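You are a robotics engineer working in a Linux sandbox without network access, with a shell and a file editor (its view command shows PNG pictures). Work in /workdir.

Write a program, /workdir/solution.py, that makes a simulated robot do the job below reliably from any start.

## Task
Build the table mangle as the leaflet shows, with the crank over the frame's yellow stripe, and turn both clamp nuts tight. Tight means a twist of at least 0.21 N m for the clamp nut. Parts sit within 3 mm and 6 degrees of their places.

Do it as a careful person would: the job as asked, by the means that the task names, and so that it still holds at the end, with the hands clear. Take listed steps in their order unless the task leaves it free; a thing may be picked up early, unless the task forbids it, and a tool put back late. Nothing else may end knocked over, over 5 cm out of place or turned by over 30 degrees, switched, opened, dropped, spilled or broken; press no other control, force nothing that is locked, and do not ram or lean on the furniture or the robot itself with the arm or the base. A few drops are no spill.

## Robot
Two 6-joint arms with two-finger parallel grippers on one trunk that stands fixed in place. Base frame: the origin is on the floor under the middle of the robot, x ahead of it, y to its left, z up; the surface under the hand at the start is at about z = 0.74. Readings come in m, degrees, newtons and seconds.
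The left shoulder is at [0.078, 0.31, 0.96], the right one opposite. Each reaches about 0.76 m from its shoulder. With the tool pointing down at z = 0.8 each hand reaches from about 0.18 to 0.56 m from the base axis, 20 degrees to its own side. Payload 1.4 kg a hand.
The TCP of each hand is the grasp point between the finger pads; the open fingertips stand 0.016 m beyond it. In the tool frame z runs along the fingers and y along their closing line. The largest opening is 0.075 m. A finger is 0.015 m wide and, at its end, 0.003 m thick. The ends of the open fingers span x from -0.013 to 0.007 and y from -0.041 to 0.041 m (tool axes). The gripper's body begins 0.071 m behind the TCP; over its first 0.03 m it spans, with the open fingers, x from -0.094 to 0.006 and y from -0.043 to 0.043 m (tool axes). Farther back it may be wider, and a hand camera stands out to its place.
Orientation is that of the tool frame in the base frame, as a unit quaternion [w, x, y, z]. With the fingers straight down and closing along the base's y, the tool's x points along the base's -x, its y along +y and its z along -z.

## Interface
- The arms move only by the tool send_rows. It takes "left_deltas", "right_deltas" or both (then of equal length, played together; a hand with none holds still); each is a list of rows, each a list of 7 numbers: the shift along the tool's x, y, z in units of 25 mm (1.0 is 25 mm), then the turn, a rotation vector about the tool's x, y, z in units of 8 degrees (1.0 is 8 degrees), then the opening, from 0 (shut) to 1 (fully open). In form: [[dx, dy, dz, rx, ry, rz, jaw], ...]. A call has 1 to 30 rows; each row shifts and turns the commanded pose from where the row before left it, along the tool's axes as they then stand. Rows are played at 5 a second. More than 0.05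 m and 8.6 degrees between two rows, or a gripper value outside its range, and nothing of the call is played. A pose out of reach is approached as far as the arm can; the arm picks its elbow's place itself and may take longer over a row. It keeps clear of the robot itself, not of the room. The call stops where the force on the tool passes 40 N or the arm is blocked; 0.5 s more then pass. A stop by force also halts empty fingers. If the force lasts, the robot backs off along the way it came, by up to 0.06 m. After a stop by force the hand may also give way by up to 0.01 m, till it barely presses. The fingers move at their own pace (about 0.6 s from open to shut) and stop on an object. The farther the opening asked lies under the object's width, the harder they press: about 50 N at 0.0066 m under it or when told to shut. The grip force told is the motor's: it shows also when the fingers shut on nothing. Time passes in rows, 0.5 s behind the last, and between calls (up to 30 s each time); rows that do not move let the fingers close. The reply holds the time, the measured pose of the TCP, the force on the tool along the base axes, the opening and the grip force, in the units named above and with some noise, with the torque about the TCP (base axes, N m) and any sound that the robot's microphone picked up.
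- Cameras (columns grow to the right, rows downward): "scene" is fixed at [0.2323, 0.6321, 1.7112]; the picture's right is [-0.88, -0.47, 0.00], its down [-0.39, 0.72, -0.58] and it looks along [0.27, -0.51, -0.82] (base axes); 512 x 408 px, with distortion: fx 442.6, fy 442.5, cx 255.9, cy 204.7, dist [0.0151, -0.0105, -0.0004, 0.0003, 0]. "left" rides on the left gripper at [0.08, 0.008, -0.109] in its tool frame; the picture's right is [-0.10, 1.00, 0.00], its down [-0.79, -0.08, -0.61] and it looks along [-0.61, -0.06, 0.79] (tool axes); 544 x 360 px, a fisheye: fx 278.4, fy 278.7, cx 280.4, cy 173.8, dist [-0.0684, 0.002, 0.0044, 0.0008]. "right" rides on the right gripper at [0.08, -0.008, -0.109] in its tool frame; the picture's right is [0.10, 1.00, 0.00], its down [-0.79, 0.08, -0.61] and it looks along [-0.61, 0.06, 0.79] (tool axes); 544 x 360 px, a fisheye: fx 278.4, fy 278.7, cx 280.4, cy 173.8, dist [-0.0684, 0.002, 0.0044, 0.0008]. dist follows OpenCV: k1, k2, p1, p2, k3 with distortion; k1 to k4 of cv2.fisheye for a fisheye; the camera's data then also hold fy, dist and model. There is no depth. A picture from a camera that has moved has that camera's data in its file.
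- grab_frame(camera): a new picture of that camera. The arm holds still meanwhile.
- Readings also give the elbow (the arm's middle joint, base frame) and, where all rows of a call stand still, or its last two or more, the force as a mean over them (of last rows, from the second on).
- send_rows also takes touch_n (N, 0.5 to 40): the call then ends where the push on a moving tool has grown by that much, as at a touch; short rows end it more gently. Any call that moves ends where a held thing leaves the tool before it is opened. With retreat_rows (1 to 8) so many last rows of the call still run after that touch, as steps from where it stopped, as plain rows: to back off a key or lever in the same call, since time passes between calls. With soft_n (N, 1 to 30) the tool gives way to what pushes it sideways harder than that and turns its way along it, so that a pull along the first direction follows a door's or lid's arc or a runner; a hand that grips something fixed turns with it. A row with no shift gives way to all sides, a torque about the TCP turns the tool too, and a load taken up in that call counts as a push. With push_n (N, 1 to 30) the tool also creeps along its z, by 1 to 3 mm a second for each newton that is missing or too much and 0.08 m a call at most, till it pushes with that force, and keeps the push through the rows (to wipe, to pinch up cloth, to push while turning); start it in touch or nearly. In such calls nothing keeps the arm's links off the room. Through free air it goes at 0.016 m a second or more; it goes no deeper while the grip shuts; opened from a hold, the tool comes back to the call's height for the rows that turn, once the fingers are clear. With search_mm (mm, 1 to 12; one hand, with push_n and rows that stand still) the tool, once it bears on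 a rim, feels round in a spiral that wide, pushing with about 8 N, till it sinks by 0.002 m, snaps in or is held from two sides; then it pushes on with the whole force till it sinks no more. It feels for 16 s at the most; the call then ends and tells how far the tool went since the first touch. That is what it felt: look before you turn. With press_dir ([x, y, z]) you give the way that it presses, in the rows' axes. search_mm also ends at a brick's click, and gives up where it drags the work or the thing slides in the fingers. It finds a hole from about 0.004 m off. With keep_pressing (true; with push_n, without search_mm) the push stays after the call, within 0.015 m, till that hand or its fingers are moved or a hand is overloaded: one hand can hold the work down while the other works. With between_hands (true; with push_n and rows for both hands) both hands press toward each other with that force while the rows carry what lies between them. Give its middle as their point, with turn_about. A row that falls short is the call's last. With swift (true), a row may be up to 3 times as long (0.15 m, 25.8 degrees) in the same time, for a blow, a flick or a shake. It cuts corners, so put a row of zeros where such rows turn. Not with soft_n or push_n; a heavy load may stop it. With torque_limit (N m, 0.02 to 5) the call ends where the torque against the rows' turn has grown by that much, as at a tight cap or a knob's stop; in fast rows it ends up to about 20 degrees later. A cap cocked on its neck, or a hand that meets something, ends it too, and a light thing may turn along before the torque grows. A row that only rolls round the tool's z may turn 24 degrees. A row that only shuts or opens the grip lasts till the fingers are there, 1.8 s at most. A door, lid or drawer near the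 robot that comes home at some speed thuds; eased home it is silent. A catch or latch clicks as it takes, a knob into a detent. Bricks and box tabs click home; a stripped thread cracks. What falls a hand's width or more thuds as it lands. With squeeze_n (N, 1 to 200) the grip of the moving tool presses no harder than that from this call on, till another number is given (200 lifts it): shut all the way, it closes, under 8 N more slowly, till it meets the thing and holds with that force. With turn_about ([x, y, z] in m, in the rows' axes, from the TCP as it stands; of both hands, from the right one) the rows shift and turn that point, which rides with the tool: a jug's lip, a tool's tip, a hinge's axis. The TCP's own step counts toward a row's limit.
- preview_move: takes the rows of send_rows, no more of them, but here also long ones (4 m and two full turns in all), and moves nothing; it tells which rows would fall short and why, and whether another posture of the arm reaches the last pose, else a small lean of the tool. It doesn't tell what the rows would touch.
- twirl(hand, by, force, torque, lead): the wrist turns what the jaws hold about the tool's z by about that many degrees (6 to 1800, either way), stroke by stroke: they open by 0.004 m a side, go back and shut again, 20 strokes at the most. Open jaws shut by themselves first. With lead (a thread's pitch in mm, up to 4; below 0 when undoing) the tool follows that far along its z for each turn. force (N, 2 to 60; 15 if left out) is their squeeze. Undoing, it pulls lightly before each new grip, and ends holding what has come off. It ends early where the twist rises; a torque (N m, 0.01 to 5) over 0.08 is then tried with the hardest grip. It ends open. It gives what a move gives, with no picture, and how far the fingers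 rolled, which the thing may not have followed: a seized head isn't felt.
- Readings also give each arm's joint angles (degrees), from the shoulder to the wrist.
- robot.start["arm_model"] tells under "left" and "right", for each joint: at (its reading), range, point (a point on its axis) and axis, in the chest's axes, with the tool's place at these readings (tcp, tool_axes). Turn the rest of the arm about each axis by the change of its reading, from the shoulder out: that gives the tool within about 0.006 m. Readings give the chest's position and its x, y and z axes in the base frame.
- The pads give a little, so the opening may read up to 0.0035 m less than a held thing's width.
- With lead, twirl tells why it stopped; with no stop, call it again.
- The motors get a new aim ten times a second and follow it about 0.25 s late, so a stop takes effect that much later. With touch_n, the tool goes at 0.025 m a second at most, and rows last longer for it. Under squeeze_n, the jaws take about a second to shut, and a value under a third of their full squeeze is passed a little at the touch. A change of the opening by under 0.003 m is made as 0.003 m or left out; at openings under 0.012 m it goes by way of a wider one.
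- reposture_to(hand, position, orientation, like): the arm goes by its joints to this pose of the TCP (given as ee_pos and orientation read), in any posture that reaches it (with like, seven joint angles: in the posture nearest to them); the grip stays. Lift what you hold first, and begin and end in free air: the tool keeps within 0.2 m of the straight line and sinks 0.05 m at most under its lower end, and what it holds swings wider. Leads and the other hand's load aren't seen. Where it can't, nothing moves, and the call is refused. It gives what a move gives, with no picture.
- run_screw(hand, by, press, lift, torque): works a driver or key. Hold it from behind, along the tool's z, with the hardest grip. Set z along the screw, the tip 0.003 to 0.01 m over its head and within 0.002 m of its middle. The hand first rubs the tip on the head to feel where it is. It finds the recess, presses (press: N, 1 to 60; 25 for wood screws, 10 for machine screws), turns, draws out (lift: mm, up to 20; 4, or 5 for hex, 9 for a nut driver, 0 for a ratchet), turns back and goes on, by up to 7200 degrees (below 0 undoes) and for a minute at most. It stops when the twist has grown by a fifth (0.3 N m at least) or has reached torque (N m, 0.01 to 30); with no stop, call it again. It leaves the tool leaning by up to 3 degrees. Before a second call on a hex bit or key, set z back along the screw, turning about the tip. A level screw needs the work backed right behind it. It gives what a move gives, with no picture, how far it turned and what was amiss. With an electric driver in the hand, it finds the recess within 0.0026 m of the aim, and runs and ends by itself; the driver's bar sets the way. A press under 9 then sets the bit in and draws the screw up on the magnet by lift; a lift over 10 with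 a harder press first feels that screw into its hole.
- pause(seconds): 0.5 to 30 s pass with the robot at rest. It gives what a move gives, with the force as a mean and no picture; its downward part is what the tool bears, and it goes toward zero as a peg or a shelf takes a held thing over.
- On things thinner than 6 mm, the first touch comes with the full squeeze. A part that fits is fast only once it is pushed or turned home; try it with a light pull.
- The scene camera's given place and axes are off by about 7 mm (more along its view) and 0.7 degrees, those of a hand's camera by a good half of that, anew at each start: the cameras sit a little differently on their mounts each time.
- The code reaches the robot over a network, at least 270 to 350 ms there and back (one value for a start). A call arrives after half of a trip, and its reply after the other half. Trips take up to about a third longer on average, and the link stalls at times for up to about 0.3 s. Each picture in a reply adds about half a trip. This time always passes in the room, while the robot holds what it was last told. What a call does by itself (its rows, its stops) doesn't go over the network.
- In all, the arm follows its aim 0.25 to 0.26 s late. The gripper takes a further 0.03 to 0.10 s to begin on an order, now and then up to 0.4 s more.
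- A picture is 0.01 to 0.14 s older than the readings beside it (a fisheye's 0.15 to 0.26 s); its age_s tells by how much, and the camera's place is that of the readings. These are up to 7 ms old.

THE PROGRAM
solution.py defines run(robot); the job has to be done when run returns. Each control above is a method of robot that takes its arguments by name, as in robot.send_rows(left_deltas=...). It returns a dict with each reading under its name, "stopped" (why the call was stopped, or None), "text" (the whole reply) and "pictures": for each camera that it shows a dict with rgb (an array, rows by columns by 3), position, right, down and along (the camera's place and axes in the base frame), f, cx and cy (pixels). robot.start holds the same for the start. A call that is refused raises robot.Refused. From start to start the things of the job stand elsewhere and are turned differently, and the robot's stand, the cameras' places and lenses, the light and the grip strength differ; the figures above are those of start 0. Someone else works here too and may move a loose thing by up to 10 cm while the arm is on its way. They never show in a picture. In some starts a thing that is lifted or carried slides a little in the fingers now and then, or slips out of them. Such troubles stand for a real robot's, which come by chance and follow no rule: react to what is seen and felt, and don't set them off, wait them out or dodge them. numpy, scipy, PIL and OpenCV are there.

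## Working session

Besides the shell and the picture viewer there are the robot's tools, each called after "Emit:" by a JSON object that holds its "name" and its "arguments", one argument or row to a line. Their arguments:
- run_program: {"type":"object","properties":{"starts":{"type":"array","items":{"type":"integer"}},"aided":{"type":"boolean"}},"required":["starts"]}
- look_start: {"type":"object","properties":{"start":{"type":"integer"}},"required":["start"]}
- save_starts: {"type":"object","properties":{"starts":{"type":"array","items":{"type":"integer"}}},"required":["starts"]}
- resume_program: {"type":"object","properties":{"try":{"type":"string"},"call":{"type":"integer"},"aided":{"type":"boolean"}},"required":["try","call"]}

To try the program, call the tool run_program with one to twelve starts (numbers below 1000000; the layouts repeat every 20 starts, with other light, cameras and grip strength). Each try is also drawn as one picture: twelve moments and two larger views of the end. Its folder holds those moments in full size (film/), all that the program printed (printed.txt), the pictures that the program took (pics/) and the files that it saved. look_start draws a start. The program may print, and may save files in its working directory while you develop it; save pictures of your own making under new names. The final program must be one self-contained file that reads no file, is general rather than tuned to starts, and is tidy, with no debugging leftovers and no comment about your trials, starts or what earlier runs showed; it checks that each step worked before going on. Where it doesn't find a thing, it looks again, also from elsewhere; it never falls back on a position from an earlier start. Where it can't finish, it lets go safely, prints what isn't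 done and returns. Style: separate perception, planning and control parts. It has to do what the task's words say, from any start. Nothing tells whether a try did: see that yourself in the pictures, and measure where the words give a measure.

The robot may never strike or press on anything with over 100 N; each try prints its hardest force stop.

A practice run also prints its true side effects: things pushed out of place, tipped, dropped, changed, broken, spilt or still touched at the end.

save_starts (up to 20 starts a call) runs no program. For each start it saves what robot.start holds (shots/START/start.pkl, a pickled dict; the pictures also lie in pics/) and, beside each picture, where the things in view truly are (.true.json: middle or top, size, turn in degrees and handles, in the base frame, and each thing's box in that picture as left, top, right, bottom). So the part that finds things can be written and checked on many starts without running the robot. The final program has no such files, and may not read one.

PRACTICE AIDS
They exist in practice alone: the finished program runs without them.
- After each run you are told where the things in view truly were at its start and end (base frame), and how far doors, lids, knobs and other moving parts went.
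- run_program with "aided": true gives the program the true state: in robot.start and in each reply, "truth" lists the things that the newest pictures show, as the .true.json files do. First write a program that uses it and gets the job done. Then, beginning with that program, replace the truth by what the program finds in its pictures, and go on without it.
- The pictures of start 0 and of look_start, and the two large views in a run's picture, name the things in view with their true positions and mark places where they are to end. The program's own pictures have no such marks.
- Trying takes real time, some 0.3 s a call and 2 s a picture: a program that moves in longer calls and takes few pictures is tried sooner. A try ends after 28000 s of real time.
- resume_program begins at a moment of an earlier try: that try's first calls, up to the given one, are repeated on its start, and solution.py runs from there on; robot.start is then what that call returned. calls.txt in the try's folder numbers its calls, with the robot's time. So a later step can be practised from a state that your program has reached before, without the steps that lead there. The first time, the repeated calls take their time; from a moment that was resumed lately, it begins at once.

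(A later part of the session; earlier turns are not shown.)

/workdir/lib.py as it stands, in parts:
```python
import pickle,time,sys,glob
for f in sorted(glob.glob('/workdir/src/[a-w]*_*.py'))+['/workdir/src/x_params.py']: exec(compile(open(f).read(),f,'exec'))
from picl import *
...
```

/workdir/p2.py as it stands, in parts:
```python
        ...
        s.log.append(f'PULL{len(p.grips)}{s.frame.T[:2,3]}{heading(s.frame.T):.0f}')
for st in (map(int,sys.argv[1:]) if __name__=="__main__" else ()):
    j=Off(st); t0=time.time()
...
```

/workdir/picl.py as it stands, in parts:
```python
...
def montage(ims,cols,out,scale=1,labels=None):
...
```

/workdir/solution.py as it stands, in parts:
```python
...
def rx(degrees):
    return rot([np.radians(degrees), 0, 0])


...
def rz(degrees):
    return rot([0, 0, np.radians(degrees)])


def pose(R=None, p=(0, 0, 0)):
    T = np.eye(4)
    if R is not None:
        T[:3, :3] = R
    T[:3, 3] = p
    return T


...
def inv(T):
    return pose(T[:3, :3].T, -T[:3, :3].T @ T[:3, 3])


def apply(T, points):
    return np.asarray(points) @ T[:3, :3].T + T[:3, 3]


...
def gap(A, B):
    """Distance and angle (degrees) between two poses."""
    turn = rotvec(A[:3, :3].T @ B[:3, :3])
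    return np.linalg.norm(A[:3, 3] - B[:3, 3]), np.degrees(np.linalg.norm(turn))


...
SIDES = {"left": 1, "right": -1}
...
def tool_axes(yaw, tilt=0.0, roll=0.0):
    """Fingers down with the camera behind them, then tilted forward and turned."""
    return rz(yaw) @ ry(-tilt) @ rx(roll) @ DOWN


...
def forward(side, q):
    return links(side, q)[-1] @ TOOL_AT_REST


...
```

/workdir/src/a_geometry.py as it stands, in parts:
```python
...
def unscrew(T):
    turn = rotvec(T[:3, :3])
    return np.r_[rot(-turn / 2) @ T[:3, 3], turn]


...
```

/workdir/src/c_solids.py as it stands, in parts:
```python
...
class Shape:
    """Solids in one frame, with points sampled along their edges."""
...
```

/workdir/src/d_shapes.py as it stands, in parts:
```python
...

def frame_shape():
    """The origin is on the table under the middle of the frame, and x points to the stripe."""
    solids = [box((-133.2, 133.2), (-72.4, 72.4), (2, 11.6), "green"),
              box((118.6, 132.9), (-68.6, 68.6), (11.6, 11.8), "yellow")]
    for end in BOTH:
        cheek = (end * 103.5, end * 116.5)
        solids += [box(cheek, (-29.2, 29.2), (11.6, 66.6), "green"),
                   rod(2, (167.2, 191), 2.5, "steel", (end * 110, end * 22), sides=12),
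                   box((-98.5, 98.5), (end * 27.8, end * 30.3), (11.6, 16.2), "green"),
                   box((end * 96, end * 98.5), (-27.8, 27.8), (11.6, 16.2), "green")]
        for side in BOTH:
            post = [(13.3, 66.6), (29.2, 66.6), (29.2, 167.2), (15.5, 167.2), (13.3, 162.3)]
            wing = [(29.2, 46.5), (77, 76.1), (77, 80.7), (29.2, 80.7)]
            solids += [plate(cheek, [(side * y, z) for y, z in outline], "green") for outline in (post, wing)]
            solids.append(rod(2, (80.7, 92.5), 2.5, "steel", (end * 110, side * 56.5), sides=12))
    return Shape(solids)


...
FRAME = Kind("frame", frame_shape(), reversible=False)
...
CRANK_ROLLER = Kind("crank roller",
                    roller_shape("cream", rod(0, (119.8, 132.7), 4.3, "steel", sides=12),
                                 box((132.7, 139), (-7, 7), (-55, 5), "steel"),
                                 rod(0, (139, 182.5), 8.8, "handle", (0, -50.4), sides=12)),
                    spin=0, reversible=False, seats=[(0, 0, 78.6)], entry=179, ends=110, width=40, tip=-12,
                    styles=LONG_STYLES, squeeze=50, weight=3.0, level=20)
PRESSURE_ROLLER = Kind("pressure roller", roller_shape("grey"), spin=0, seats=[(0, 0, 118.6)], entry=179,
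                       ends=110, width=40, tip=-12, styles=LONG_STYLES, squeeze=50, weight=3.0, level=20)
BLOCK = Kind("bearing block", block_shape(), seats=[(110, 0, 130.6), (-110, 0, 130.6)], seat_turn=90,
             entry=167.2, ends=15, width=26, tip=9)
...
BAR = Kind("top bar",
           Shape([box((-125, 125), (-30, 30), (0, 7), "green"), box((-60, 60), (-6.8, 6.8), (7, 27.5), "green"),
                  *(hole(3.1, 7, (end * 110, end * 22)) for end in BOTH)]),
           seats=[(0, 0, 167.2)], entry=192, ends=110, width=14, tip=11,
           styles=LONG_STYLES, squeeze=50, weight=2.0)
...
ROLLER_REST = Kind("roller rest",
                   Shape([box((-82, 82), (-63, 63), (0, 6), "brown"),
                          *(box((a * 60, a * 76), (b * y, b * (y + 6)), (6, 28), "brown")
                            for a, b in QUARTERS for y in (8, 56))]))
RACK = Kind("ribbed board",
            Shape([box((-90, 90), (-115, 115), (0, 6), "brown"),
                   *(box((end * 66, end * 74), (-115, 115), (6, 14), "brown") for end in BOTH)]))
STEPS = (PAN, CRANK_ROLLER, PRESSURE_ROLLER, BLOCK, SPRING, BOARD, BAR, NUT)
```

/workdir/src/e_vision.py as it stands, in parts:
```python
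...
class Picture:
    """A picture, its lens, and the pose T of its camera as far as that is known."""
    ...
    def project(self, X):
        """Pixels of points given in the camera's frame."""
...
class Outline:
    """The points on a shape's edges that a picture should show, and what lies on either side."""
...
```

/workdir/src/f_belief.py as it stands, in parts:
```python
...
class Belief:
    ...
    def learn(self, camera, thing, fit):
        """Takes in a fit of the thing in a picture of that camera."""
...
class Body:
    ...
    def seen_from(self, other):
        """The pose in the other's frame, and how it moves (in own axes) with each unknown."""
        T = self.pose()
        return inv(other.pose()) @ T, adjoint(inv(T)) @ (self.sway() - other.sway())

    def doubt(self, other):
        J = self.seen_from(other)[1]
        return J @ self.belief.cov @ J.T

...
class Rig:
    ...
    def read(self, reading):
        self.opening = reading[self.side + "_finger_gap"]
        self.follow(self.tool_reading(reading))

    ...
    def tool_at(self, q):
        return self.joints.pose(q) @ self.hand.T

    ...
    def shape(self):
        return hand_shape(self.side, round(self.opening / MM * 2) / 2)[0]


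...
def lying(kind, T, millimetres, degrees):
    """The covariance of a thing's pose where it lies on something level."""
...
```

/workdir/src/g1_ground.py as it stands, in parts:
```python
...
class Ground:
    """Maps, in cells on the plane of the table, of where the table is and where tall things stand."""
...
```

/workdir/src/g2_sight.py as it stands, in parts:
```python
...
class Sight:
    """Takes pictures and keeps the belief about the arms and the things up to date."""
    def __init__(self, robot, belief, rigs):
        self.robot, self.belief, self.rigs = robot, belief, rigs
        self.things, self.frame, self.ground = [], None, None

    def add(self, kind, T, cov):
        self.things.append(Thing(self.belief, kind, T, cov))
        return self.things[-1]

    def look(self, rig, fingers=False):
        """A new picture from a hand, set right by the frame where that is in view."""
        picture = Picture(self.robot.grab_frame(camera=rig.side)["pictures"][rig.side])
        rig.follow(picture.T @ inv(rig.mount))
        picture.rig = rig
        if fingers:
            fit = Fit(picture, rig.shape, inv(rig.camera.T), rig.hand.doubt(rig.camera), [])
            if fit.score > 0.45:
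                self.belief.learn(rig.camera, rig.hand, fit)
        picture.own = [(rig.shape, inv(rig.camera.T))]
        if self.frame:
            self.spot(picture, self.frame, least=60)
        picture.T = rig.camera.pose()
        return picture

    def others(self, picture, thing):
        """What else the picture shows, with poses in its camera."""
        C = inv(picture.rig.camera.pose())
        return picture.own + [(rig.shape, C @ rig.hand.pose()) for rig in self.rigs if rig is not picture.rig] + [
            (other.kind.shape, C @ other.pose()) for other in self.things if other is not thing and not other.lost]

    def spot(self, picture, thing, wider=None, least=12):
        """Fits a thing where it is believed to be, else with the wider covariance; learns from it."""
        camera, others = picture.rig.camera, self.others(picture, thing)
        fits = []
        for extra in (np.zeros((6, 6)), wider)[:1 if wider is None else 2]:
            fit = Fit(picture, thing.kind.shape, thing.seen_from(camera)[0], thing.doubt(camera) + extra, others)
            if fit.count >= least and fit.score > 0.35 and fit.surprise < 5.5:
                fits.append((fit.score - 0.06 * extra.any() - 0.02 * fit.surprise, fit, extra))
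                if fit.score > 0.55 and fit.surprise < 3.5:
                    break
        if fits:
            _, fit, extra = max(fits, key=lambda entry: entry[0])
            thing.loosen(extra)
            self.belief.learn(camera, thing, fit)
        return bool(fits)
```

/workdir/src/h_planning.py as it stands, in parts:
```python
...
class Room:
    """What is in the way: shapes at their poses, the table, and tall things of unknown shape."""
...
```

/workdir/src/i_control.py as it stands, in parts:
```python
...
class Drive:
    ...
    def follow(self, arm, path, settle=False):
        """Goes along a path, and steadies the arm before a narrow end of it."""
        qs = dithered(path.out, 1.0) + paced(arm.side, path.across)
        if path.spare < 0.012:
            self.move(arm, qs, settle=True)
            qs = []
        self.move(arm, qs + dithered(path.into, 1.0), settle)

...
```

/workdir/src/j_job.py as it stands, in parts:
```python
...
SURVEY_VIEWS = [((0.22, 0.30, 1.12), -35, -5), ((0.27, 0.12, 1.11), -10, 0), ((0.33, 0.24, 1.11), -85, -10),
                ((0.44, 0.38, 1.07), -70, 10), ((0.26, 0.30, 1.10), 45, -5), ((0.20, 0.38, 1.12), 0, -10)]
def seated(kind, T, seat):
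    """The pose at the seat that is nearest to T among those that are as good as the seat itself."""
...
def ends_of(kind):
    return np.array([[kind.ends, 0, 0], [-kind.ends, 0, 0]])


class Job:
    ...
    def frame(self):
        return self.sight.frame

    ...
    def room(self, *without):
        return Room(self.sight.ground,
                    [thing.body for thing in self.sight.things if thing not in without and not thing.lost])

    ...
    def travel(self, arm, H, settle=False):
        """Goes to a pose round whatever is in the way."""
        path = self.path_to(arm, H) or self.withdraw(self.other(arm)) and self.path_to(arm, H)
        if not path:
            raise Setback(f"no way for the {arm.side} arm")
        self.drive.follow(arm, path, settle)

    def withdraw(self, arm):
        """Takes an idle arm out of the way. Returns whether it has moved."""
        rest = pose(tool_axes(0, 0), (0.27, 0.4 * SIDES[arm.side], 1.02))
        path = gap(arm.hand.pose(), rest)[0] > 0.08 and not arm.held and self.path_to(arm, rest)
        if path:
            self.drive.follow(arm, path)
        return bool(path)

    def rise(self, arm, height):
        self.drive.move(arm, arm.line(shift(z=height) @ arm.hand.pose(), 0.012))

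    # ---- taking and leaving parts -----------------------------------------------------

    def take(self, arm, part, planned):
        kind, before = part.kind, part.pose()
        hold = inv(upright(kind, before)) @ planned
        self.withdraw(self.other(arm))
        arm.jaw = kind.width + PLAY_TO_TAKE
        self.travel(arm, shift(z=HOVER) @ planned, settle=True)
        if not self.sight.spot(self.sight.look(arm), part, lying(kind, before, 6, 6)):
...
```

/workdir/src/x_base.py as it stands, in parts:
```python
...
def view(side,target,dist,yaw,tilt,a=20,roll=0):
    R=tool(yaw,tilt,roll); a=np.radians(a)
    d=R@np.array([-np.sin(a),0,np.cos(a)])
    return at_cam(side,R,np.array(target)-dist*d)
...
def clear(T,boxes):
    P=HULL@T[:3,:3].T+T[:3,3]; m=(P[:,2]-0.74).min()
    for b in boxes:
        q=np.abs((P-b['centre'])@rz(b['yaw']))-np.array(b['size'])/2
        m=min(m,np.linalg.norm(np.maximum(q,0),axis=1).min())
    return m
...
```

```bash
cd /workdir; python - <<'E'
s=open('src/g2_sight.py').read()
old=s[s.index("    def look(self"):s.index("    def others(self")]
new='''    def look(self, rig, fingers=False):
        picture = Picture(self.robot.grab_frame(camera=rig.side)["pictures"][rig.side])
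        picture.rig, picture.reading = rig, picture.T @ inv(rig.mount)
        picture.hands = {each: (each.shape, each.joints.q) for each in self.rigs}
        return self.place(picture, fingers)

    def place(self, picture, fingers=False):
        """Works out where a hand's picture was taken from, by the frame where that is in view."""
        rig, hand = picture.rig, picture.hands[picture.rig][0]
        rig.follow(picture.reading)
        if fingers:
            fit = Fit(picture, hand, inv(rig.camera.T), rig.hand.doubt(rig.camera), [])
            if fit.score > 0.45:
                self.belief.learn(rig.camera, rig.hand, fit)
        picture.own = [(hand, inv(rig.camera.T))]
        if self.frame:
            self.spot(picture, self.frame, least=60)
        picture.T = rig.camera.pose()
        return picture

'''
s=s.replace(old,new)
old=s[s.index("        return picture.own + [(rig.shape"):s.index("    def spot(self")]
new='''        hands = [(shape, C @ rig.tool_at(q)) for rig, (shape, q) in picture.hands.items() if rig is not picture.rig]
        return picture.own + hands + [(other.kind.shape, C @ other.pose())
                                      for other in self.things if other is not thing and not other.lost]

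'''
s=s.replace(old,new)
open('src/g2_sight.py','w').write(s)

s=open('src/j_job.py').read()
s=s.replace('''    # ---- taking and leaving parts''','''    def survey(self):
        """Looks over the whole table with both hands."""
        pictures = []
        for arm in self.arms:
            arm.jaw, mirror = 0.05, SIDES[arm.side]
            for (x, y, z), yaw, tilt in SURVEY_VIEWS:
                R = tool_axes(mirror * yaw, tilt)
                self.travel(arm, pose(R, (x, mirror * y, z) - R @ arm.mount[:3, 3]))
                pictures.append(self.sight.look(arm, fingers=True))
            self.withdraw(arm)
        self.sight.take_stock(pictures)

    # ---- taking and leaving parts''')
s=s.replace('''        return Room(self.sight.ground,
                    [thing.body for thing in self.sight.things if thing not in without and not thing.lost])''','''        bodies = [thing.body for thing in self.sight.things if thing not in without and not thing.lost]
        return Room(self.sight.ground, bodies if self.frame else [(UNSEEN, np.eye(4))])''')
open('src/j_job.py','w').write(s)
s=open('src/d_shapes.py').read()
s=s.replace('''

def frame_shape''','''UNSEEN = Shape([box((380, 800), (-700, 700), (740, 932), "bulk")], spacing=20)


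def frame_shape''',1)
open('src/d_shapes.py','w').write(s)
s=open('src/g2_sight.py').read()
s=s.replace("self.things, self.frame, self.ground = [], None, None","self.things, self.frame = [], None\n        self.ground = Ground(np.ones(Ground.CELLS, bool), np.zeros(Ground.CELLS, bool))")
open('src/g2_sight.py','w').write(s)
E
cat > src/z_dev.py <<'E'

# ====== DEV HOOKS ======
import pickle, time, traceback, os, sys
np.set_printoptions(precision=1, suppress=True, linewidth=200)
KINDS = {k.name: k for k in (*STEPS, FRAME, ROLLER_REST, RACK)}; KINDS['mangle frame'] = FRAME; KINDS['mangle top bar'] = BAR
G = globals()

def from_truth(t):
    k = KINDS.get(t['name']); c = np.array(t['centre'], float); R = rz(t['yaw'])
    if k is None: return None, None
    if k in (RACK, ROLLER_REST): return k, pose(R @ rz(90), [*c[:2], .74])
    if k is CRANK_ROLLER: R = R @ rx(-t['tilt']); return k, pose(R, c - R @ [.0325, 0, -.0196])
    if k is PRESSURE_ROLLER: return k, pose(R, c)
    if k is BLOCK: R = R @ rz(90)
    return k, pose(R, c - [0, 0, (k.shape.high[2]) / 2])

def fake_ground(F):
    X, Y = np.mgrid[:Ground.CELLS[0], :Ground.CELLS[1]] * Ground.CELL + Ground.CORNER[:, None, None]; x, y = F[:2, 3]
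    tall = (X > x + .17) & (abs(Y - y) < .23)
    return Ground((X > x - .27) & (abs(Y - y) < .62) & (X < x + .3) & ~tall, tall)

class Tap:
    def __init__(s, robot):
        s.robot, s.start, s.Refused, s.n = robot, robot.start, robot.Refused, 0
        s.out = open('log.pkl', 'wb') if CFG.get('log', 1) else None
        s.truth = robot.start.get('truth'); s.time = robot.start.get('time', 0); s.dump(('start', {}, robot.start))
    def dump(s, x):
        if s.out: pickle.dump(x, s.out); s.out.flush()
    def __getattr__(s, name):
        def call(**kw):
            rep = getattr(s.robot, name)(**kw); s.n += 1
            s.dump((name, kw, rep if name == 'grab_frame' else {k: v for k, v in rep.items() if k != 'pictures'}))
            s.time = rep.get('time', s.time)
            if rep.get('truth'): s.truth = rep['truth']
            if rep.get('stopped'): say('STOPPED', rep['stopped'])
            if name != 'grab_frame':
                extra = [l for l in rep['text'].split('\n') if not l.startswith(('left_', 'right_', 'time', 'chest', 'truth')) and l.strip()]
                if extra: say('TEXT', ' | '.join(extra)[:300])
            return rep
        return call

TAP = None
def say(*a): print(f'[{TAP.n} {TAP.time:.0f}s]', *a, flush=True)

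class Saver(pickle.Pickler):
    def persistent_id(s, o):
        if isinstance(o, Tap): return 'TAP'
        if isinstance(o, Kind): return 'K' + o.name
        if isinstance(o, type) and G.get(o.__name__) is o and o.__module__ == Job.__module__: return 'C' + o.__name__
class Loader(pickle.Unpickler):
    def persistent_load(s, k): return TAP if k == 'TAP' else KINDS[k[1:]] if k[0] == 'K' else G[k[1:]]

def checkpoint(job, why):
    job.drive.reply = {k: v for k, v in job.drive.reply.items() if k != 'pictures'}
    if CFG.get('log', 1):
        with open(f'ck{TAP.n}.pkl', 'wb') as f: Saver(f).dump(job)
    say('=====', why)

def hook(cls, name):
    def deco(fn):
        orig = getattr(cls, name)
        setattr(cls, name, lambda *a, **k: fn(orig, *a, **k))
    return deco

def nm(x): return x.kind.name if isinstance(x, Thing) else x.side if isinstance(x, Rig) else x.name if isinstance(x, Kind) else ''
def mm(x): return np.asarray(x) * ([1e3] * 3 + [57.3] * 3)[:len(x)]

def overlay(pic, shape, T, others, path):
    p = pic.project(apply(T, shape.corners)); lo = np.clip(p.min(0) - 25, 0, pic.size - 40).astype(int); hi = np.clip(p.max(0) + 25, lo + 40, pic.size).astype(int)
    s = float(np.clip(640 / (hi - lo).max(), 1, 5))
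    im = (255 * (pic.rgb[lo[1]:hi[1], lo[0]:hi[0]] / 255) ** .8).astype('u1'); im = cv2.resize(im, None, fx=s, fy=s, interpolation=cv2.INTER_CUBIC)
    o = Outline(pic, shape, T, others, every=3)
    for q, c in zip(o.pixels - lo, o.crease): cv2.circle(im, tuple(np.round(((q + .5) * s - .5) * 16).astype(int).tolist()), 13, (0, 255, 255) if c else (255, 0, 255), -1, cv2.LINE_AA, 4)
    cv2.imwrite(path, im[..., ::-1], [cv2.IMWRITE_JPEG_QUALITY, 92])

LASTFIT = []
@hook(Fit, '__init__')
def _(orig, self, *a, **k):
    orig(self, *a, **k); LASTFIT.append(self)

QUIET = [False]
@hook(Sight, 'spot')
def _(orig, self, picture, thing, *a, **k):
    LASTFIT.clear(); ok = orig(self, picture, thing, *a, **k)
    if QUIET[0] or (thing is self.frame and not a and (not LASTFIT[0].count or ok and LASTFIT[0].surprise < 3 and not CFG.get('verbose'))): return ok
    txt = ' / '.join(f'sc {f.score:.2f} n {f.count:.0f} su {getattr(f, "surprise", -1):.1f} mo {mm(f.motion)}' for f in LASTFIT)
    err = ''
    if TAP.truth and thing.kind is not CRANK_ROLLER:
        c = apply(thing.pose(), thing.kind.shape.middle); d = [c - t['centre'] for t in TAP.truth if KINDS.get(t['name']) is thing.kind]
        if d: err = f'vs truth {mm(min(d, key=np.linalg.norm))}'
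    say('  spot', picture.rig.side[0], thing.kind.name, ok, txt, err)
    if CFG.get('log', 1): overlay(picture, thing.kind.shape, thing.seen_from(picture.rig.camera)[0], self.others(picture, thing), f'o{TAP.n:03d}_{thing.kind.name.split()[-1]}.jpg')
    return ok

def traced(name, ck=False):
    @hook(Job, name)
    def _(orig, self, *a, **k):
        what = ' '.join([name, *filter(None, map(nm, a))])
        checkpoint(self, what) if ck else say(what)
        return orig(self, *a, **k)
for name in ('place_frame', 'fit_part', 'pull', 'carry', 'tighten'):
    if hasattr(Job, name): traced(name, True)
for name in ('take', 'set_down', 'insert', 'let_go', 'haul'): traced(name)

@hook(Job, 'offset_from_seat')
def _(orig, self, part):
    r = orig(self, part); T = inv(self.frame.pose()) @ part.pose()
    say('  offset', mm(r), 'ends', *mm(apply(T, ends_of(part.kind)) - apply(seated(part.kind, T, part.seat), ends_of(part.kind)))[:2] if 0 else (apply(T, ends_of(part.kind)) - apply(seated(part.kind, T, part.seat), ends_of(part.kind))) * 1e3)
    return r

@hook(Drive, 'set_jaws')
def _(orig, self, openings, **k):
    orig(self, openings, **k)
    say('  jaws', *[f'{a.side} {a.opening * 1e3:.1f} F {self.reply[a.side + "_grip_force"]}' for a in openings])

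@hook(Drive, 'align')
def _(orig, self, arm, H, points, *a, **k):
    n = TAP.n; orig(self, arm, H, points, *a, **k)
    say('  align', TAP.n - n, 'calls, miss', *(apply(arm.hand.pose(), points) - apply(H, points)) * 1e3)

@hook(Setback, '__init__')
def _(orig, self, *a): orig(self, *a); say('SETBACK', *a)

def truth_stock(self, pictures):
    seen = {}
    for t in TRUTHS:
        seen[t['name'], tuple(np.round(t['centre'], 2))] = t
    L = []
    for t in seen.values():
        k, T = from_truth(t)
        if k and not any(k is k2 and gap(T, T2)[0] < .015 for k2, T2 in L): L.append((k, T))
    for k, T in L:
        th = self.add(k, T, lying(k, T, 1 if k is FRAME else 3, .5 if k is FRAME else 3))
        if k is FRAME: self.frame = th; self.ground = fake_ground(T)
    now = {r: forward(r.side, r.joints.q) for r in self.rigs}
    QUIET[0] = True
    for p in pictures:
        self.place(p)
        for th in self.things:
            if th is not self.frame: self.spot(p, th)
    QUIET[0] = False
    for r in self.rigs: r.follow(now[r]); say('offsets', r.joints.offsets)
    for th, (k, T) in zip(self.things, L): say('  ', k.name, th.pose()[:3, 3] * 1e3, mm(unscrew(inv(T) @ th.pose())))

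TRUTHS = []
@hook(Sight, 'look')
def _(orig, self, *a, **k):
    p = orig(self, *a, **k); TRUTHS.extend(TAP.truth or []); return p

def run(robot):
    global TAP
    TAP = Tap(robot); TRUTHS.extend(TAP.truth or [])
    if CFG.get('truth'): Sight.take_stock = truth_stock
    try:
        if CFG.get('ck'):
            job = Loader(open(CFG['ck'], 'rb')).load(); TAP.n = int(CFG['ck'].split('ck')[-1][:-4]); job.drive.reply = robot.start
        else:
            job = Job(TAP)
        exec(CFG['do'], G, dict(job=job, robot=TAP))
    except Exception:
        print(traceback.format_exc()[-1800:])
    say('end, cpu', round(time.process_time()))
E
cat > mk.py <<'E'
import glob,sys
def mk(**cfg):
    src='\n'.join(open(f).read().rstrip('\n')+'\n\n' for f in sorted(glob.glob('/workdir/src/[a-w]*_*.py'))).rstrip('\n')+'\n'
    if cfg: src+='\nCFG = '+repr(cfg)+'\n'+open('/workdir/src/z_dev.py').read()
    compile(src,'solution.py','exec'); open('/workdir/solution.py','w').write(src)
if __name__=='__main__': mk(**eval('dict('+' '.join(sys.argv[1:])+')'))
E
python mk.py "truth=1,do='job.survey(); job.build()'"; wc solution.py
```

```text
 1906 10897 89056 solution.py
```

Emit:
{"name": "run_program", "arguments": {
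  "starts": [0],
  "aided": true
}}

```text
start 0: the program ran to its end; ended at 360 s after 129 calls; force stops 0; side effects: none; picture: runs/013_start0/film.png
truly, at the start (base frame, m): mangle frame middle [0.555, 0.059, 0.836], turned -93.0 degrees; crank roller middle [0.548, 0.279, 0.759], turned 8.0 degrees; pressure roller middle [0.503, 0.362, 0.766], turned 8.0 degrees; drip pan middle [0.616, 0.486, 0.75], turned 22.0 degrees; mangle top bar middle [0.573, -0.191, 0.766], turned 5.0 degrees; bearing block middle [0.343, 0.248, 0.753], turned 43.0 degrees; feed board middle [0.515, -0.384, 0.758], turned 12.0 degrees; rubber spring middle [0.488, -0.118, 0.748], turned -55.0 degrees; bearing block middle [0.359, 0.038, 0.753], turned -136.0 degrees; feed board middle [0.499, -0.311, 0.758], turned 12.0 degrees; rubber spring middle [0.426, 0.033, 0.748], turned 116.0 degrees; clamp nut middle [0.371, -0.098, 0.747], turned -85.0 degrees; clamp nut middle [0.327, -0.163, 0.747], turned -124.0 degrees; ribbed board middle [0.497, -0.301, 0.747], turned -78.0 degrees; roller rest middle [0.508, 0.327, 0.754], turned -82.0 degrees
truly, at the end (base frame, m): mangle frame middle [0.426, 0.044, 0.836], turned -89.0 degrees; crank roller middle [0.548, 0.279, 0.759], turned 8.0 degrees; pressure roller middle [0.503, 0.362, 0.766], turned 8.0 degrees; drip pan middle [0.616, 0.486, 0.75], turned 22.0 degrees; mangle top bar middle [0.573, -0.191, 0.766], turned 5.0 degrees; bearing block middle [0.343, 0.248, 0.753], turned 43.0 degrees; feed board middle [0.515, -0.384, 0.758], turned 12.0 degrees; rubber spring middle [0.377, -0.473, 0.748], turned -90.0 degrees; bearing block middle [0.379, 0.449, 0.754], turned -45.0 degrees;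 feed board middle [0.499, -0.311, 0.758], turned 12.0 degrees; clamp nut middle [0.35, 0.499, 0.747], turned -4.0 degrees; clamp nut middle [0.325, -0.524, 0.747], turned 169.0 degrees; roller rest middle [0.508, 0.327, 0.754], turned -82.0 degrees
328s]   spot l frame False sc 0.48 n 870 su 7.8 mo [ 3.   5.7 -1.4  0.6 -0.1  1.3] vs truth [-8.5  2.5  0.5]
[122 334s] TEXT left joints allow a turn about the tool's z of: [170.0, -70.0]
[123 341s] TEXT left joints allow a turn about the tool's z of: [90.0, -150.0]
[124 348s] TEXT right joints allow a turn about the tool's z of: [50.0, -180.0]
[125 351s] TEXT right joints allow a turn about the tool's z of: [50.0, -180.0]
[126 351s]   spot r frame False sc 0.33 n 704 su 5.0 mo [ 2.7  1.5 -0.8  1.   0.1  0.1] vs truth [-8.5  2.5  0.5]
[127 357s] TEXT right joints allow a turn about the tool's z of: [60.0, -180.0]
[128 359s] TEXT left joints allow a turn about the tool's z of: [90.0, -150.0] | right joints allow a turn about the tool's z of: [60.0, -180.0]
[128 359s]   jaws left 0.0 F 38.8 right 14.5 F 50.0
[129 360s] TEXT left joints allow a turn about the tool's z of: [90.0, -150.0] | right joints allow a turn about the tool's z of: [60.0, -180.0]
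[129 360s]   jaws left 42.3 F 0.1 right 41.5 F 0.1
[129 360s] SETBACK a pose is out of reach
Traceback (most recent call last):
  File "solution.py", line 1903, in run
    exec(CFG['do'], G, dict(job=job, robot=TAP))
    ~~~~^^^^^^^^^^^^^^^^^^^^^^^^^^^^^^^^^^^^^^^^
  File "<string>", line 1, in <module>
  File "solution.py", line 1739, in build
    self.place_frame()
    ~~~~~~~~~~~~~~~~^^
  File "solution.py", line 1806, in <lambda>
    setattr(cls, name, lambda *a, **k: fn(orig, *a, **k))
                                       ~~^^^^^^^^^^^^^^^
  File "solution.py", line 1844, in _
    return orig(self, *a, **k)
  File "solution.py", line 1722, in place_frame
    self.pull(pulls[0])
    ~~~~~~~~~^^^^^^^^^^
  File "solution.py", line 1806, in <lambda>
    setattr(cls, name, lambda *a, **k: fn(orig, *a, **k))
                                       ~~^^^^^^^^^^^^^^^
  File "solution.py", line 1844, in _
    return orig(self, *a, **k)
  File "solution.py", line 1670, in pull
    self.rise(arm, HOVER)
    ~~~~~~~~~^^^^^^^^^^^^
  File "solution.py", line 1530, in rise
    self.drive.move(arm, arm.line(shift(z=height) @ arm.hand.pose(), 0.012))
                         ~~~~~~~~^^^^^^^^^^^^^^^^^^^^^^^^^^^^^^^^^^^^^^^^^^
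  File "solution.py", line 1354, in line
    return [self.aim(blend(start, H, share)) for share in shares]
            ~~~~~~~~^^^^^^^^^^^^^^^^^^^^^^^^
  File "solution.py", line 1346, in aim
    raise Setback("a pose is out of reach")
<run_path>.Setback: a pose is out of reach

[129 360s] end, cpu 12
```

```bash
cd /workdir; sed -i "s/if not l.startswith(('left_', 'right_', 'time', 'chest', 'truth'))/if not l.startswith(('left_', 'right_', 'time', 'chest', 'truth')) and 'joints allow' not in l/" src/z_dev.py; grep -v 'joints allow' runs/013_start0/printed.txt | head -n 100 | cut -c1-200
```

```text
[24 43s] offsets [-0.2  0.1 -0.3  0.9 -0.3  2.8]
[24 43s] offsets [ 0.3  0.4 -0.2 -1.2 -0.7 -1. ]
[24 43s]    frame [554.8  59.1 740.5] [-0.1 -0.2 -0.  -0.  -0.  -0.1]
[24 43s]    crank roller [512.9 293.  766.2] [-0.3 -0.4  0.5 -0.1 -0.3 -0.1]
[24 43s]    pressure roller [502.8 362.4 766.1] [-0.1  0.4  0.1  0.  -0.2  0.3]
[24 43s]    drip pan [615.8 486.8 740. ] [ 0.1  0.8  0.  -0.  -0.1  0.2]
[24 43s]    top bar [ 572.3 -191.4  752.3] [-0.7 -0.3  0.  -0.3  5.   0.1]
[24 43s]    bearing block [342.6 248.1 739.9] [ 0.4  0.3  0.4 -0.1 -0.1  0.4]
[24 43s]    feed board [ 516.  -384.8  752.3] [ 0.8 -1.  -1.3 -0.2 -0.4  0.2]
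[24 43s]    rubber spring [ 487.6 -118.1  739.5] [-0.2 -0.3  0.   0.  -0.   0. ]
[24 43s]    bearing block [358.6  38.2 740.1] [-0.4 -0.2  0.6  0.   0.  -0.8]
[24 43s]    feed board [ 499.6 -311.3  753.7] [ 0.5 -0.4  0.1 -0.5 -0.3  0.1]
[24 43s]    rubber spring [426.2  32.7 739.6] [-0.4 -0.1  0.1 -0.   0.   0. ]
[24 43s]    clamp nut [371.  -97.9 739.1] [-0.1  0.  -0.3  0.  -0.  -0. ]
[24 43s]    clamp nut [ 327.4 -162.8  739.2] [-0.4  0.2 -0.2  0.  -0.   0. ]
[24 43s]    ribbed board [ 497.  -301.6  739.5] [-0.1 -0.6 -0.5 -0.1 -0.2 -0.1]
[24 43s]    roller rest [508.1 327.6 740.2] [ 0.2  0.5  0.2 -0.2 -0.3  0.2]
[24 43s] ===== place_frame
[24 43s] ===== carry clamp nut
[24 43s] take right clamp nut
[26 53s]   spot r clamp nut True sc 0.55 n 115 su 0.9 mo [-0.8  0.6 -0.5  0.  -0.1  0. ] vs truth [ 0.4  0.1 -0.2]
[28 63s]   align 1 calls, miss [-0.5 -0.1 -0.9]
[29 65s]   jaws right 28.5 F 29.1
[30 67s] set_down right
[32 71s]   spot r clamp nut True sc 0.60 n 108 su 1.6 mo [-0.3  0.1 -1.4 -1.  -1.2 -0. ] vs truth [ 2.1 -0.9 -0.9]
[33 76s] let_go right
[35 80s]   jaws right 33.0 F 0.0
[37 81s]   spot r clamp nut True sc 0.57 n 117 su 1.5 mo [ 0.6 -1.4 -1.5 -0.3 -0.4 -0. ] vs truth [ 4.5 -1.5  0.5]
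[37 81s] ===== carry bearing block
[37 81s] take left bearing block
[40 92s]   spot l bearing block True sc 0.56 n 102 su 2.4 mo [ 0.6  0.6 -0.2 -0.   0.  -0. ] vs truth [-0.3  0.1  0.6]
[43 106s]   align 2 calls, miss [-0.6 -0.6  0.7]
[44 108s]   jaws left 24.8 F 27.4
[45 109s] set_down left
[47 114s]   spot l bearing block True sc 0.65 n 96 su 1.7 mo [ 1.6  0.1 -1.   0.  -0.3  0.5] vs truth [0.5 1.9 0.1]
[48 120s] let_go left
[50 124s]   jaws left 30.5 F 0.0
[52 125s]   spot l bearing block True sc 0.78 n 102 su 0.7 mo [ 1.  -0.7 -0.1 -0.2 -0.1 -0.3] vs truth [ 1.7  0.1 -0.5]
[52 125s] ===== carry clamp nut
[52 125s] take left clamp nut
[55 136s]   spot l clamp nut True sc 0.53 n 114 su 1.1 mo [ 0.1 -0.3  0.2 -0.   0.1  0. ] / sc 0.53 n 112 su 0.6 mo [ 0.4 -0.2 -0.2 -0.1  0.2  0. ] vs truth [ 0.  -0.1 -0.3]
[58 150s]   align 2 calls, miss [-1.5 -0.2 -1.5]
[59 152s]   jaws left 28.5 F 28.5
[60 154s] set_down left
[62 160s]   spot l frame False sc 0.72 n 19 su 1.1 mo [-1.5  2.   0.2  0.1  0.   0.2] vs truth [-0.3  0.1  1. ]
[62 160s]   spot l clamp nut True sc 0.52 n 100 su 2.3 mo [ 1.1  0.5  0.  -1.8  2.3  0. ] / sc 0.60 n 99 su 0.8 mo [ 2.3  1.1 -1.1 -1.5  2.7  0. ] vs truth [ 0.7  1.9 -1.6]
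[63 165s] let_go left
[65 168s]   jaws left 33.0 F 0.1
[67 170s]   spot l frame False sc 0.55 n 14 su 1.1 mo [-0.4  1.5  2.2  0.2 -0.1  0.1] vs truth [-0.3  0.1  1. ]
[67 170s]   spot l clamp nut True sc 0.53 n 114 su 1.1 mo [-0.4 -0.2 -1.  -0.1  0.3  0. ] / sc 0.54 n 114 su 1.3 mo [-0.3 -0.1 -1.1 -0.2  0.5  0. ] vs truth [1.9 1.3 0.5]
[67 170s] ===== carry rubber spring
[67 170s] take left rubber spring
[70 180s]   spot l rubber spring True sc 0.54 n 78 su 1.3 mo [ 0.2 -0.3  0.   0.1  0.1 -0.1] / sc 0.55 n 78 su 0.6 mo [ 0.4 -0.3  0.2  0.1  0.1  0. ] vs truth [ 0.2 -0.3  0.2]
[71 186s]   align 0 calls, miss [-0.4  0.6  0.2]
[72 188s]   jaws left 17.0 F 8.7
[73 190s] set_down left
[75 196s]   spot l rubber spring True sc 0.51 n 67 su 1.4 mo [ 0.  -0.  -0.1  1.9  1.  -0. ] / sc 0.42 n 63 su 2.0 mo [  1.7  -0.4   0.4  -7.5 -11.5  -0. ] vs truth [-1.4  1.   2.3]
[76 202s] let_go left
[78 206s]   jaws left 23.0 F 0.0
[80 207s]   spot l rubber spring True sc 0.58 n 79 su 1.4 mo [-1.1 -0.4  1.7 -0.1  0.2 -0. ] vs truth [-0.  -0.4  0.7]
[80 207s] ===== carry rubber spring
[80 207s] take right rubber spring
[84 222s]   spot r rubber spring True sc 0.50 n 78 su 0.8 mo [ 0.  -0.2  0.1  0.1 -0.  -0. ] / sc 0.51 n 79 su 0.8 mo [-0.1 -0.4  0.4  0.1 -0.1 -0. ] vs truth [-0.4 -0.1  0.1]
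[87 236s]   align 2 calls, miss [-0.3  0.3 -1.4]
[88 239s]   jaws right 17.3 F 9.2
[89 241s] set_down right
[91 245s]   spot r rubber spring True sc 0.49 n 65 su 1.0 mo [-0.1 -0.2  0.6 -1.   0.8 -0. ] / sc 0.54 n 62 su 0.8 mo [-0.3 -1.6  1.5 -4.2 -2.2 -0. ] vs truth [ 1.9 -1.5  1.4]
[92 251s] let_go right
[94 254s]   jaws right 23.2 F 0.1
[96 256s]   spot r rubber spring True sc 0.51 n 79 su 1.4 mo [-1.   0.3  1.5  0.2 -0.1 -0. ] / sc 0.52 n 79 su 1.5 mo [-1.   0.2  1.7  0.3 -0.2 -0. ] vs truth [2.1 0.2 0.7]
[96 256s] ===== pull
[106 288s]   jaws left 14.0 F 49.5 right 14.0 F 49.8
[106 288s] haul
[112 303s]   jaws left 42.0 F 0.1 right 42.0 F 1.2
[115 307s]   spot l frame True sc 0.74 n 322 su 0.3 mo [-0. -0. -0.  0. -0.  0.] vs truth [-7.4  0.4  0.5]
[116 307s]   spot r frame True sc 0.35 n 324 su 4.6 mo [-5.8 -0.5  2.7  0.1  0.5 -0.8] vs truth [-8.5  2.5  0.5]
[116 307s]   spot r frame False sc 0.34 n 323 su 1.0 mo [-0.1 -0.1 -0.   0.   0.  -0.1] / sc 0.41 n 333 su 7.5 mo [ 0.8  4.8 -1.6  0.   0.2  3.1] vs truth [-8.5  2.5  0.5]
[116 307s] ===== pull
[121 328s]   spot l frame False sc 0.48 n 870 su 7.8 mo [ 3.   5.7 -1.4  0.6 -0.1  1.3] vs truth [-8.5  2.5  0.5]
[126 351s]   spot r frame False sc 0.33 n 704 su 5.0 mo [ 2.7  1.5 -0.8  1.   0.1  0.1] vs truth [-8.5  2.5  0.5]
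[128 359s]   jaws left 0.0 F 38.8 right 14.5 F 50.0
[129 360s]   jaws left 42.3 F 0.1 right 41.5 F 0.1
[129 360s] SETBACK a pose is out of reach
Traceback (most recent call last):
  File "solution.py", line 1903, in run
    exec(CFG['do'], G, dict(job=job, robot=TAP))
    ~~~~^^^^^^^^^^^^^^^^^^^^^^^^^^^^^^^^^^^^^^^^
  File "<string>", line 1, in <module>
  File "solution.py", line 1739, in build
    self.place_frame()
    ~~~~~~~~~~~~~~~~^^
  File "solution.py", line 1806, in <lambda>
    setattr(cls, name, lambda *a, **k: fn(orig, *a, **k))
                                       ~~^^^^^^^^^^^^^^^
  File "solution.py", line 1844, in _
    return orig(self, *a, **k)
  File "solution.py", line 1722, in place_frame
    self.pull(pulls[0])
    ~~~~~~~~~^^^^^^^^^^
  File "solution.py", line 1806, in <lambda>
```

View /workdir/runs/013_start0/film.png

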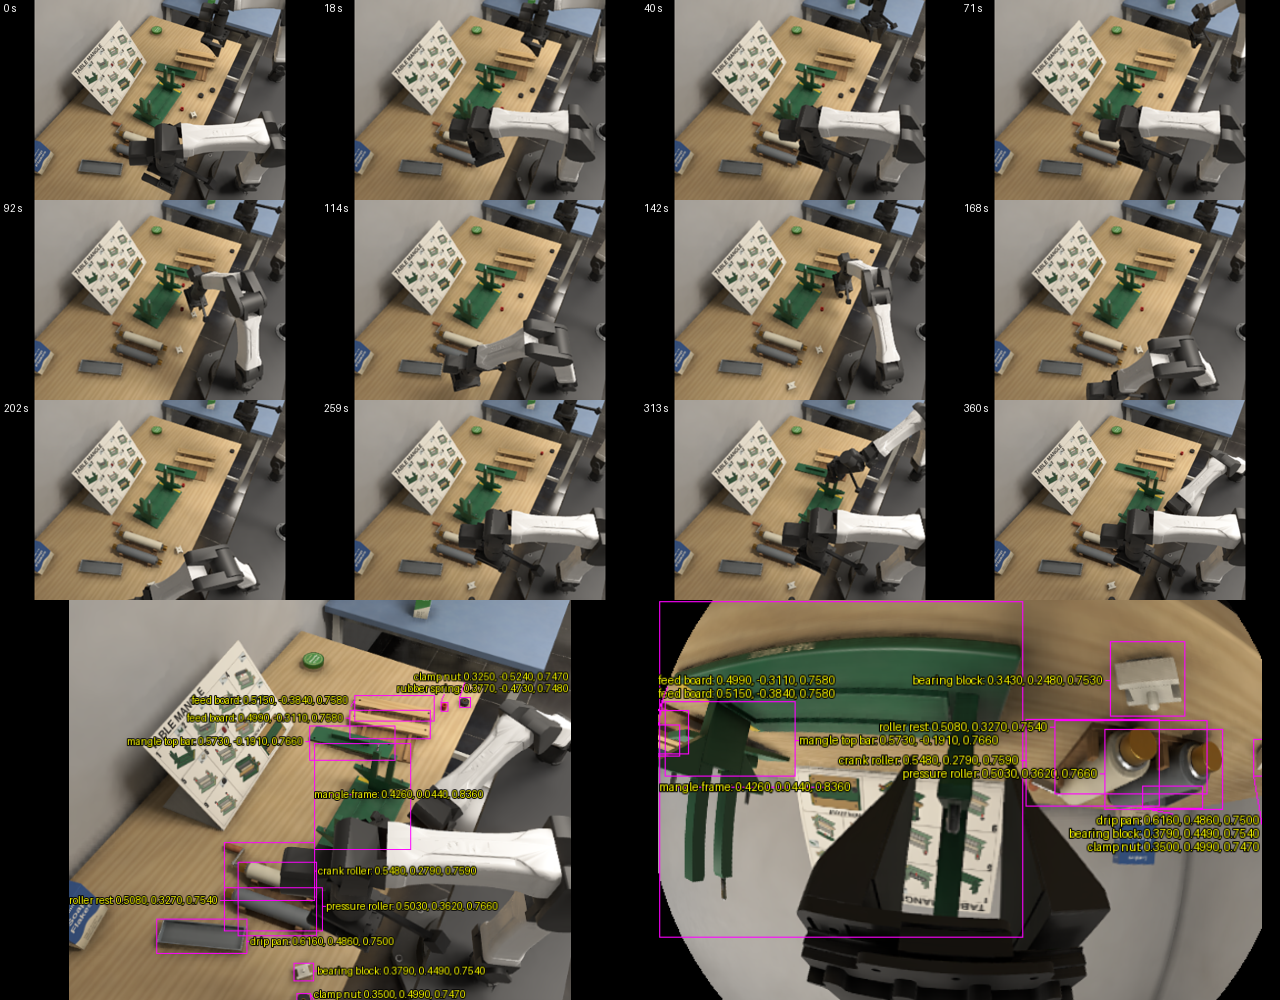

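```bash
cd /workdir; cat > lg.py <<'E'
from lib import *
def load(run):
    run=glob.glob(f'/workdir/runs/{run}*')[0]; f=open(run+'/log.pkl','rb'); L=[]
    while True:
        try: L.append(pickle.load(f))
        except EOFError: return L
def brief(L,a,b,sides=('left','right')):
    for i in range(a,min(b,len(L))):
        name,kw,r=L[i]
        if name=='grab_frame': print(i,'pic',kw['camera']); continue
        o={k:v for k,v in kw.items() if 'deltas' not in k}
        print(i,name[:4],[len(kw.get(s+'_deltas',[])) for s in SIDES],o or '',f"{r['time']:.0f}s",*[f"{s[0]} {(np.array(r[s+'_ee_pos'])*1e3).round(1)} F{np.array(r[s+'_ft_force']).round(0)} M{np.array(r[s+'_wrist_torque'])} g{r[s+'_finger_gap']*1e3:.1f}" for s in sides if s+'_deltas' in kw],r['stopped'] or '')
def mont(run,names,cols=3,out='v/a.png'):
    run=glob.glob(f'/workdir/runs/{run}*')[0]
    fs=[f for n in names for f in sorted(glob.glob(f'{run}/o{n}*'))]
    montage([np.array(Image.open(f)) for f in fs],cols,out,labels=[f.split('/')[-1] for f in fs])
def raw(L,idx,cols=2,s=1.3,out='v/a.png',gamma=.8):
    montage([(255*(np.array(list(L[i][2]['pictures'].values())[0]['rgb'])/255.)**gamma).astype('u1') for i in idx],cols,out,s,labels=idx)
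E
python - <<'E'
from lg import *
L=load('013'); brief(L,100,116); mont('013',['115','116','121'])
E
```

```text
100 pic left
101 send [22, 0]  273s l [496.2 172.  820.9] F[-1. -0. -0.] M[-0.03 -0.02  0.01] g42.0 
102 send [0, 30]  279s r [484.6 -50.6 865. ] F[-1. -1. -0.] M[ 0.03 -0.05  0.  ] g42.3 
103 send [0, 4]  281s r [485.  -51.9 864.8] F[-1.  0.  0.] M[ 0.   -0.01 -0.02] g42.3 
104 pic right
105 send [0, 22]  287s r [485.3 -48.3 815.3] F[ 1. -0. -0.] M[-0.02 -0.01 -0.02] g42.3 
106 send [3, 3] {'squeeze_n': 200} 288s l [496.7 171.6 821.3] F[-2. -0.  0.] M[-0.04 -0.12  0.1 ] g14.0 r [485.2 -48.7 815.1] F[ 1. -0.  1.] M[ 0.04 -0.06  0.17] g14.0 
107 send [27, 27]  294s l [348.1 145.9 818.2] F[10.  3. -1.] M[-0.34 -0.25 -0.01] g13.8 r [348.  -71.4 810. ] F[ 9.  0. -0.] M[ 0.43 -0.2   0.6 ] g14.0 
108 send [8, 8]  296s l [346.9 145.9 818.3] F[ 8.  3. -0.] M[-0.37 -0.1   0.03] g14.0 r [346.6 -71.7 809.9] F[8. 1. 0.] M[ 0.35 -0.2   0.45] g14.0 
109 send [8, 8]  299s l [346.4 145.8 818.3] F[10.  4. -0.] M[-0.34  0.18 -0.02] g14.0 r [346.2 -71.7 810. ] F[10.  1.  1.] M[ 0.3  -0.06  0.46] g14.0 
110 send [8, 8]  300s l [346.4 145.8 818.3] F[11.  3.  0.] M[-0.38  0.24 -0.02] g14.0 r [346.2 -71.7 810. ] F[11.  1. -2.] M[0.25 0.   0.44] g14.0 
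111 send [5, 5]  301s l [359.  154.5 817. ] F[-16.  -4.   8.] M[ 0.25 -0.05  0.63] g14.0 r [355.4 -68.8 811.2] F[-15.  -7.   5.] M[ 0.2  -0.08 -0.24] g14.0 
112 send [3, 3]  303s l [398.4 158.2 841.6] F[-1.  0.  0.] M[0.01 0.06 0.  ] g42.0 r [395.6 -54.8 832. ] F[-2. -3. -0.] M[-0.01  0.06 -0.03] g42.0 
113 send [5, 0]  305s l [441.9 168.  911.1] F[ 0. -1. -2.] M[ 0.   -0.03  0.03] g42.0 
114 send [0, 5]  307s r [441.5 -52.9 896.4] F[-0. -3. -2.] M[-0.02  0.    0.01] g42.3 
115 pic left
```

View /workdir/v/a.png

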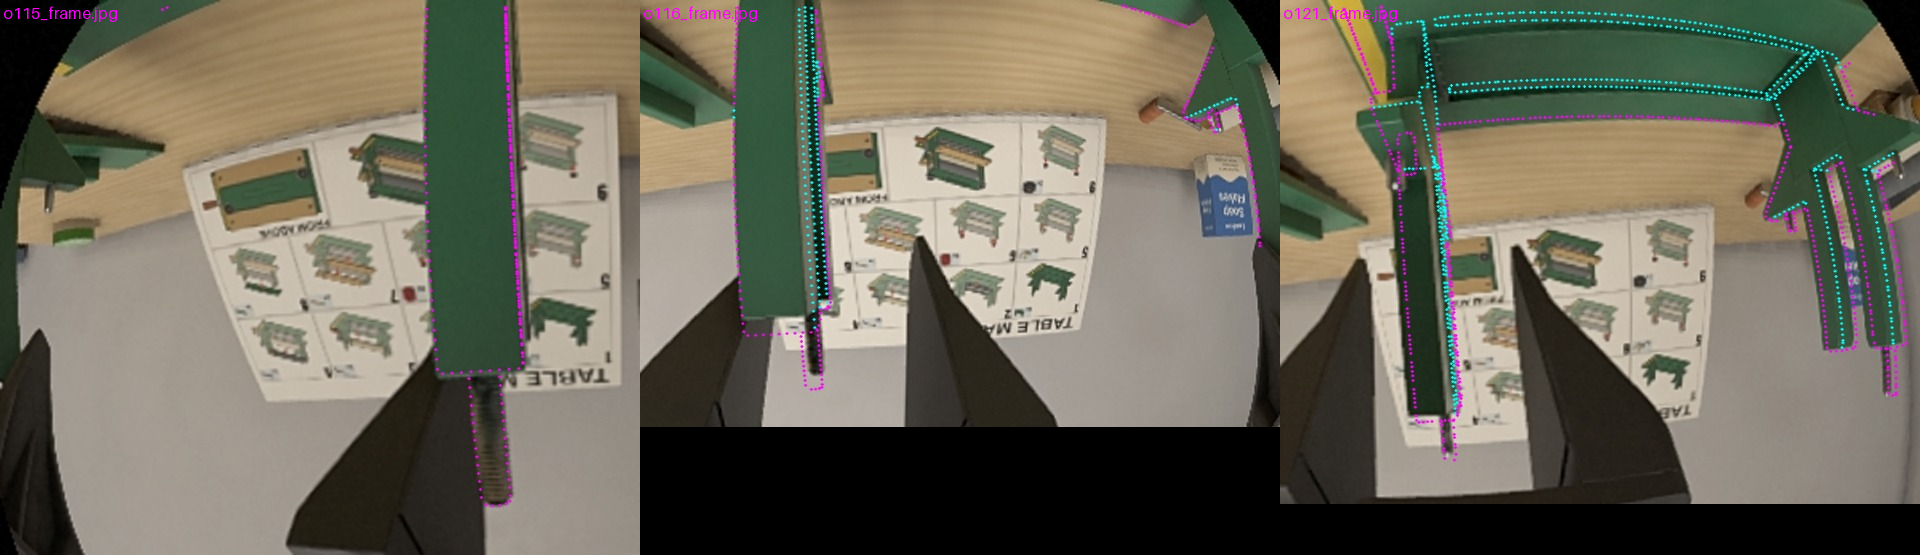

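```bash
cd /workdir; python - <<'E'
from lg import *
L=load('013')
print(L[107][2]['text'])
for i in (108,109,110,111,112): print(i,[l for l in L[i][2]['text'].split('\n') if not l.startswith(('left_','right_','chest','time'))])
for i in (107,108,109,110,111): print(i,np.array(L[i][1]['left_deltas']).sum(0)*[25,25,25,8,8,8,0])
E
```

```text
time: 294.0
left_ee_pos: [0.3481, 0.1459, 0.8182]
left_orientation: [0.387, 0.01, 0.922, 0.006]
left_ft_force: [10.5, 3.0, -1.1]
left_wrist_torque: [-0.34, -0.25, -0.01]
left_finger_gap: 0.0138
left_grip_force: 49.9
left_joint angles: [38.0, 6.8, 0.0, 148.8, -14.4, 116.3, 27.4]
left_elbow: [0.1, 0.268, 1.2218]
right_ee_pos: [0.348, -0.0714, 0.81]
right_orientation: [0.363, -0.017, 0.932, -0.002]
right_ft_force: [8.8, 0.1, -0.2]
right_wrist_torque: [0.43, -0.2, 0.6]
right_finger_gap: 0.014
right_grip_force: 49.5
right_joint angles: [47.7, 17.7, 0.0, 133.8, -3.6, 119.7, 36.9]
right_elbow: [0.1269, -0.2261, 1.212]
right hand out of reach, approached as far as the arm can: row 24 (row 24: the arm would meet the robot's body; short by 0.004 m and 0.0 degrees)
left joints allow a turn about the tool's z of: [150.0, 0.0]
right joints allow a turn about the tool's z of: [80.0, -160.0]
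chest position: [0.0005, 0.0001, 0.9598]
chest axes: [[1.0, 0.0, -0.0005], [0.0, 1.0, -0.0001], [0.0005, 0.0001, 1.0]]
108 ["right hand out of reach, approached as far as the arm can: row 7 (row 7: the arm would meet the robot's body; short by 0.003 m and 1.0 degrees)", "left joints allow a turn about the tool's z of: [150.0, 0.0]", "right joints allow a turn about the tool's z of: [80.0, -160.0]"]
109 ["left joints allow a turn about the tool's z of: [150.0, 0.0]", "right joints allow a turn about the tool's z of: [80.0, -160.0]"]
110 ["right hand out of reach, approached as far as the arm can: row 1 (row 1: the arm would meet the robot's body; short by 0.004 m and 1.0 degrees)", "left joints allow a turn about the tool's z of: [150.0, 0.0]", "right joints allow a turn about the tool's z of: [80.0, -160.0]"]
111 ["left joints allow a turn about the tool's z of: [140.0, -90.0]", "right joints allow a turn about the tool's z of: [80.0, -160.0]"]
112 ["left joints allow a turn about the tool's z of: [140.0, -90.0]", "right joints allow a turn about the tool's z of: [80.0, -160.0]"]
107 [ 154.42  -59.55 -122.02    0.74    4.7    -0.39    0.  ]
108 [ 7.88 -5.15 -2.59  1.66  1.88  0.48  0.  ]
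109 [13.06 -1.14 -2.47  0.93  2.79  1.01  0.  ]
110 [17.88 -0.64 -3.13  1.01  3.82  1.33  0.  ]
111 [-82.59  23.74  34.09  -6.47 -13.02  -5.75   0.  ]
```

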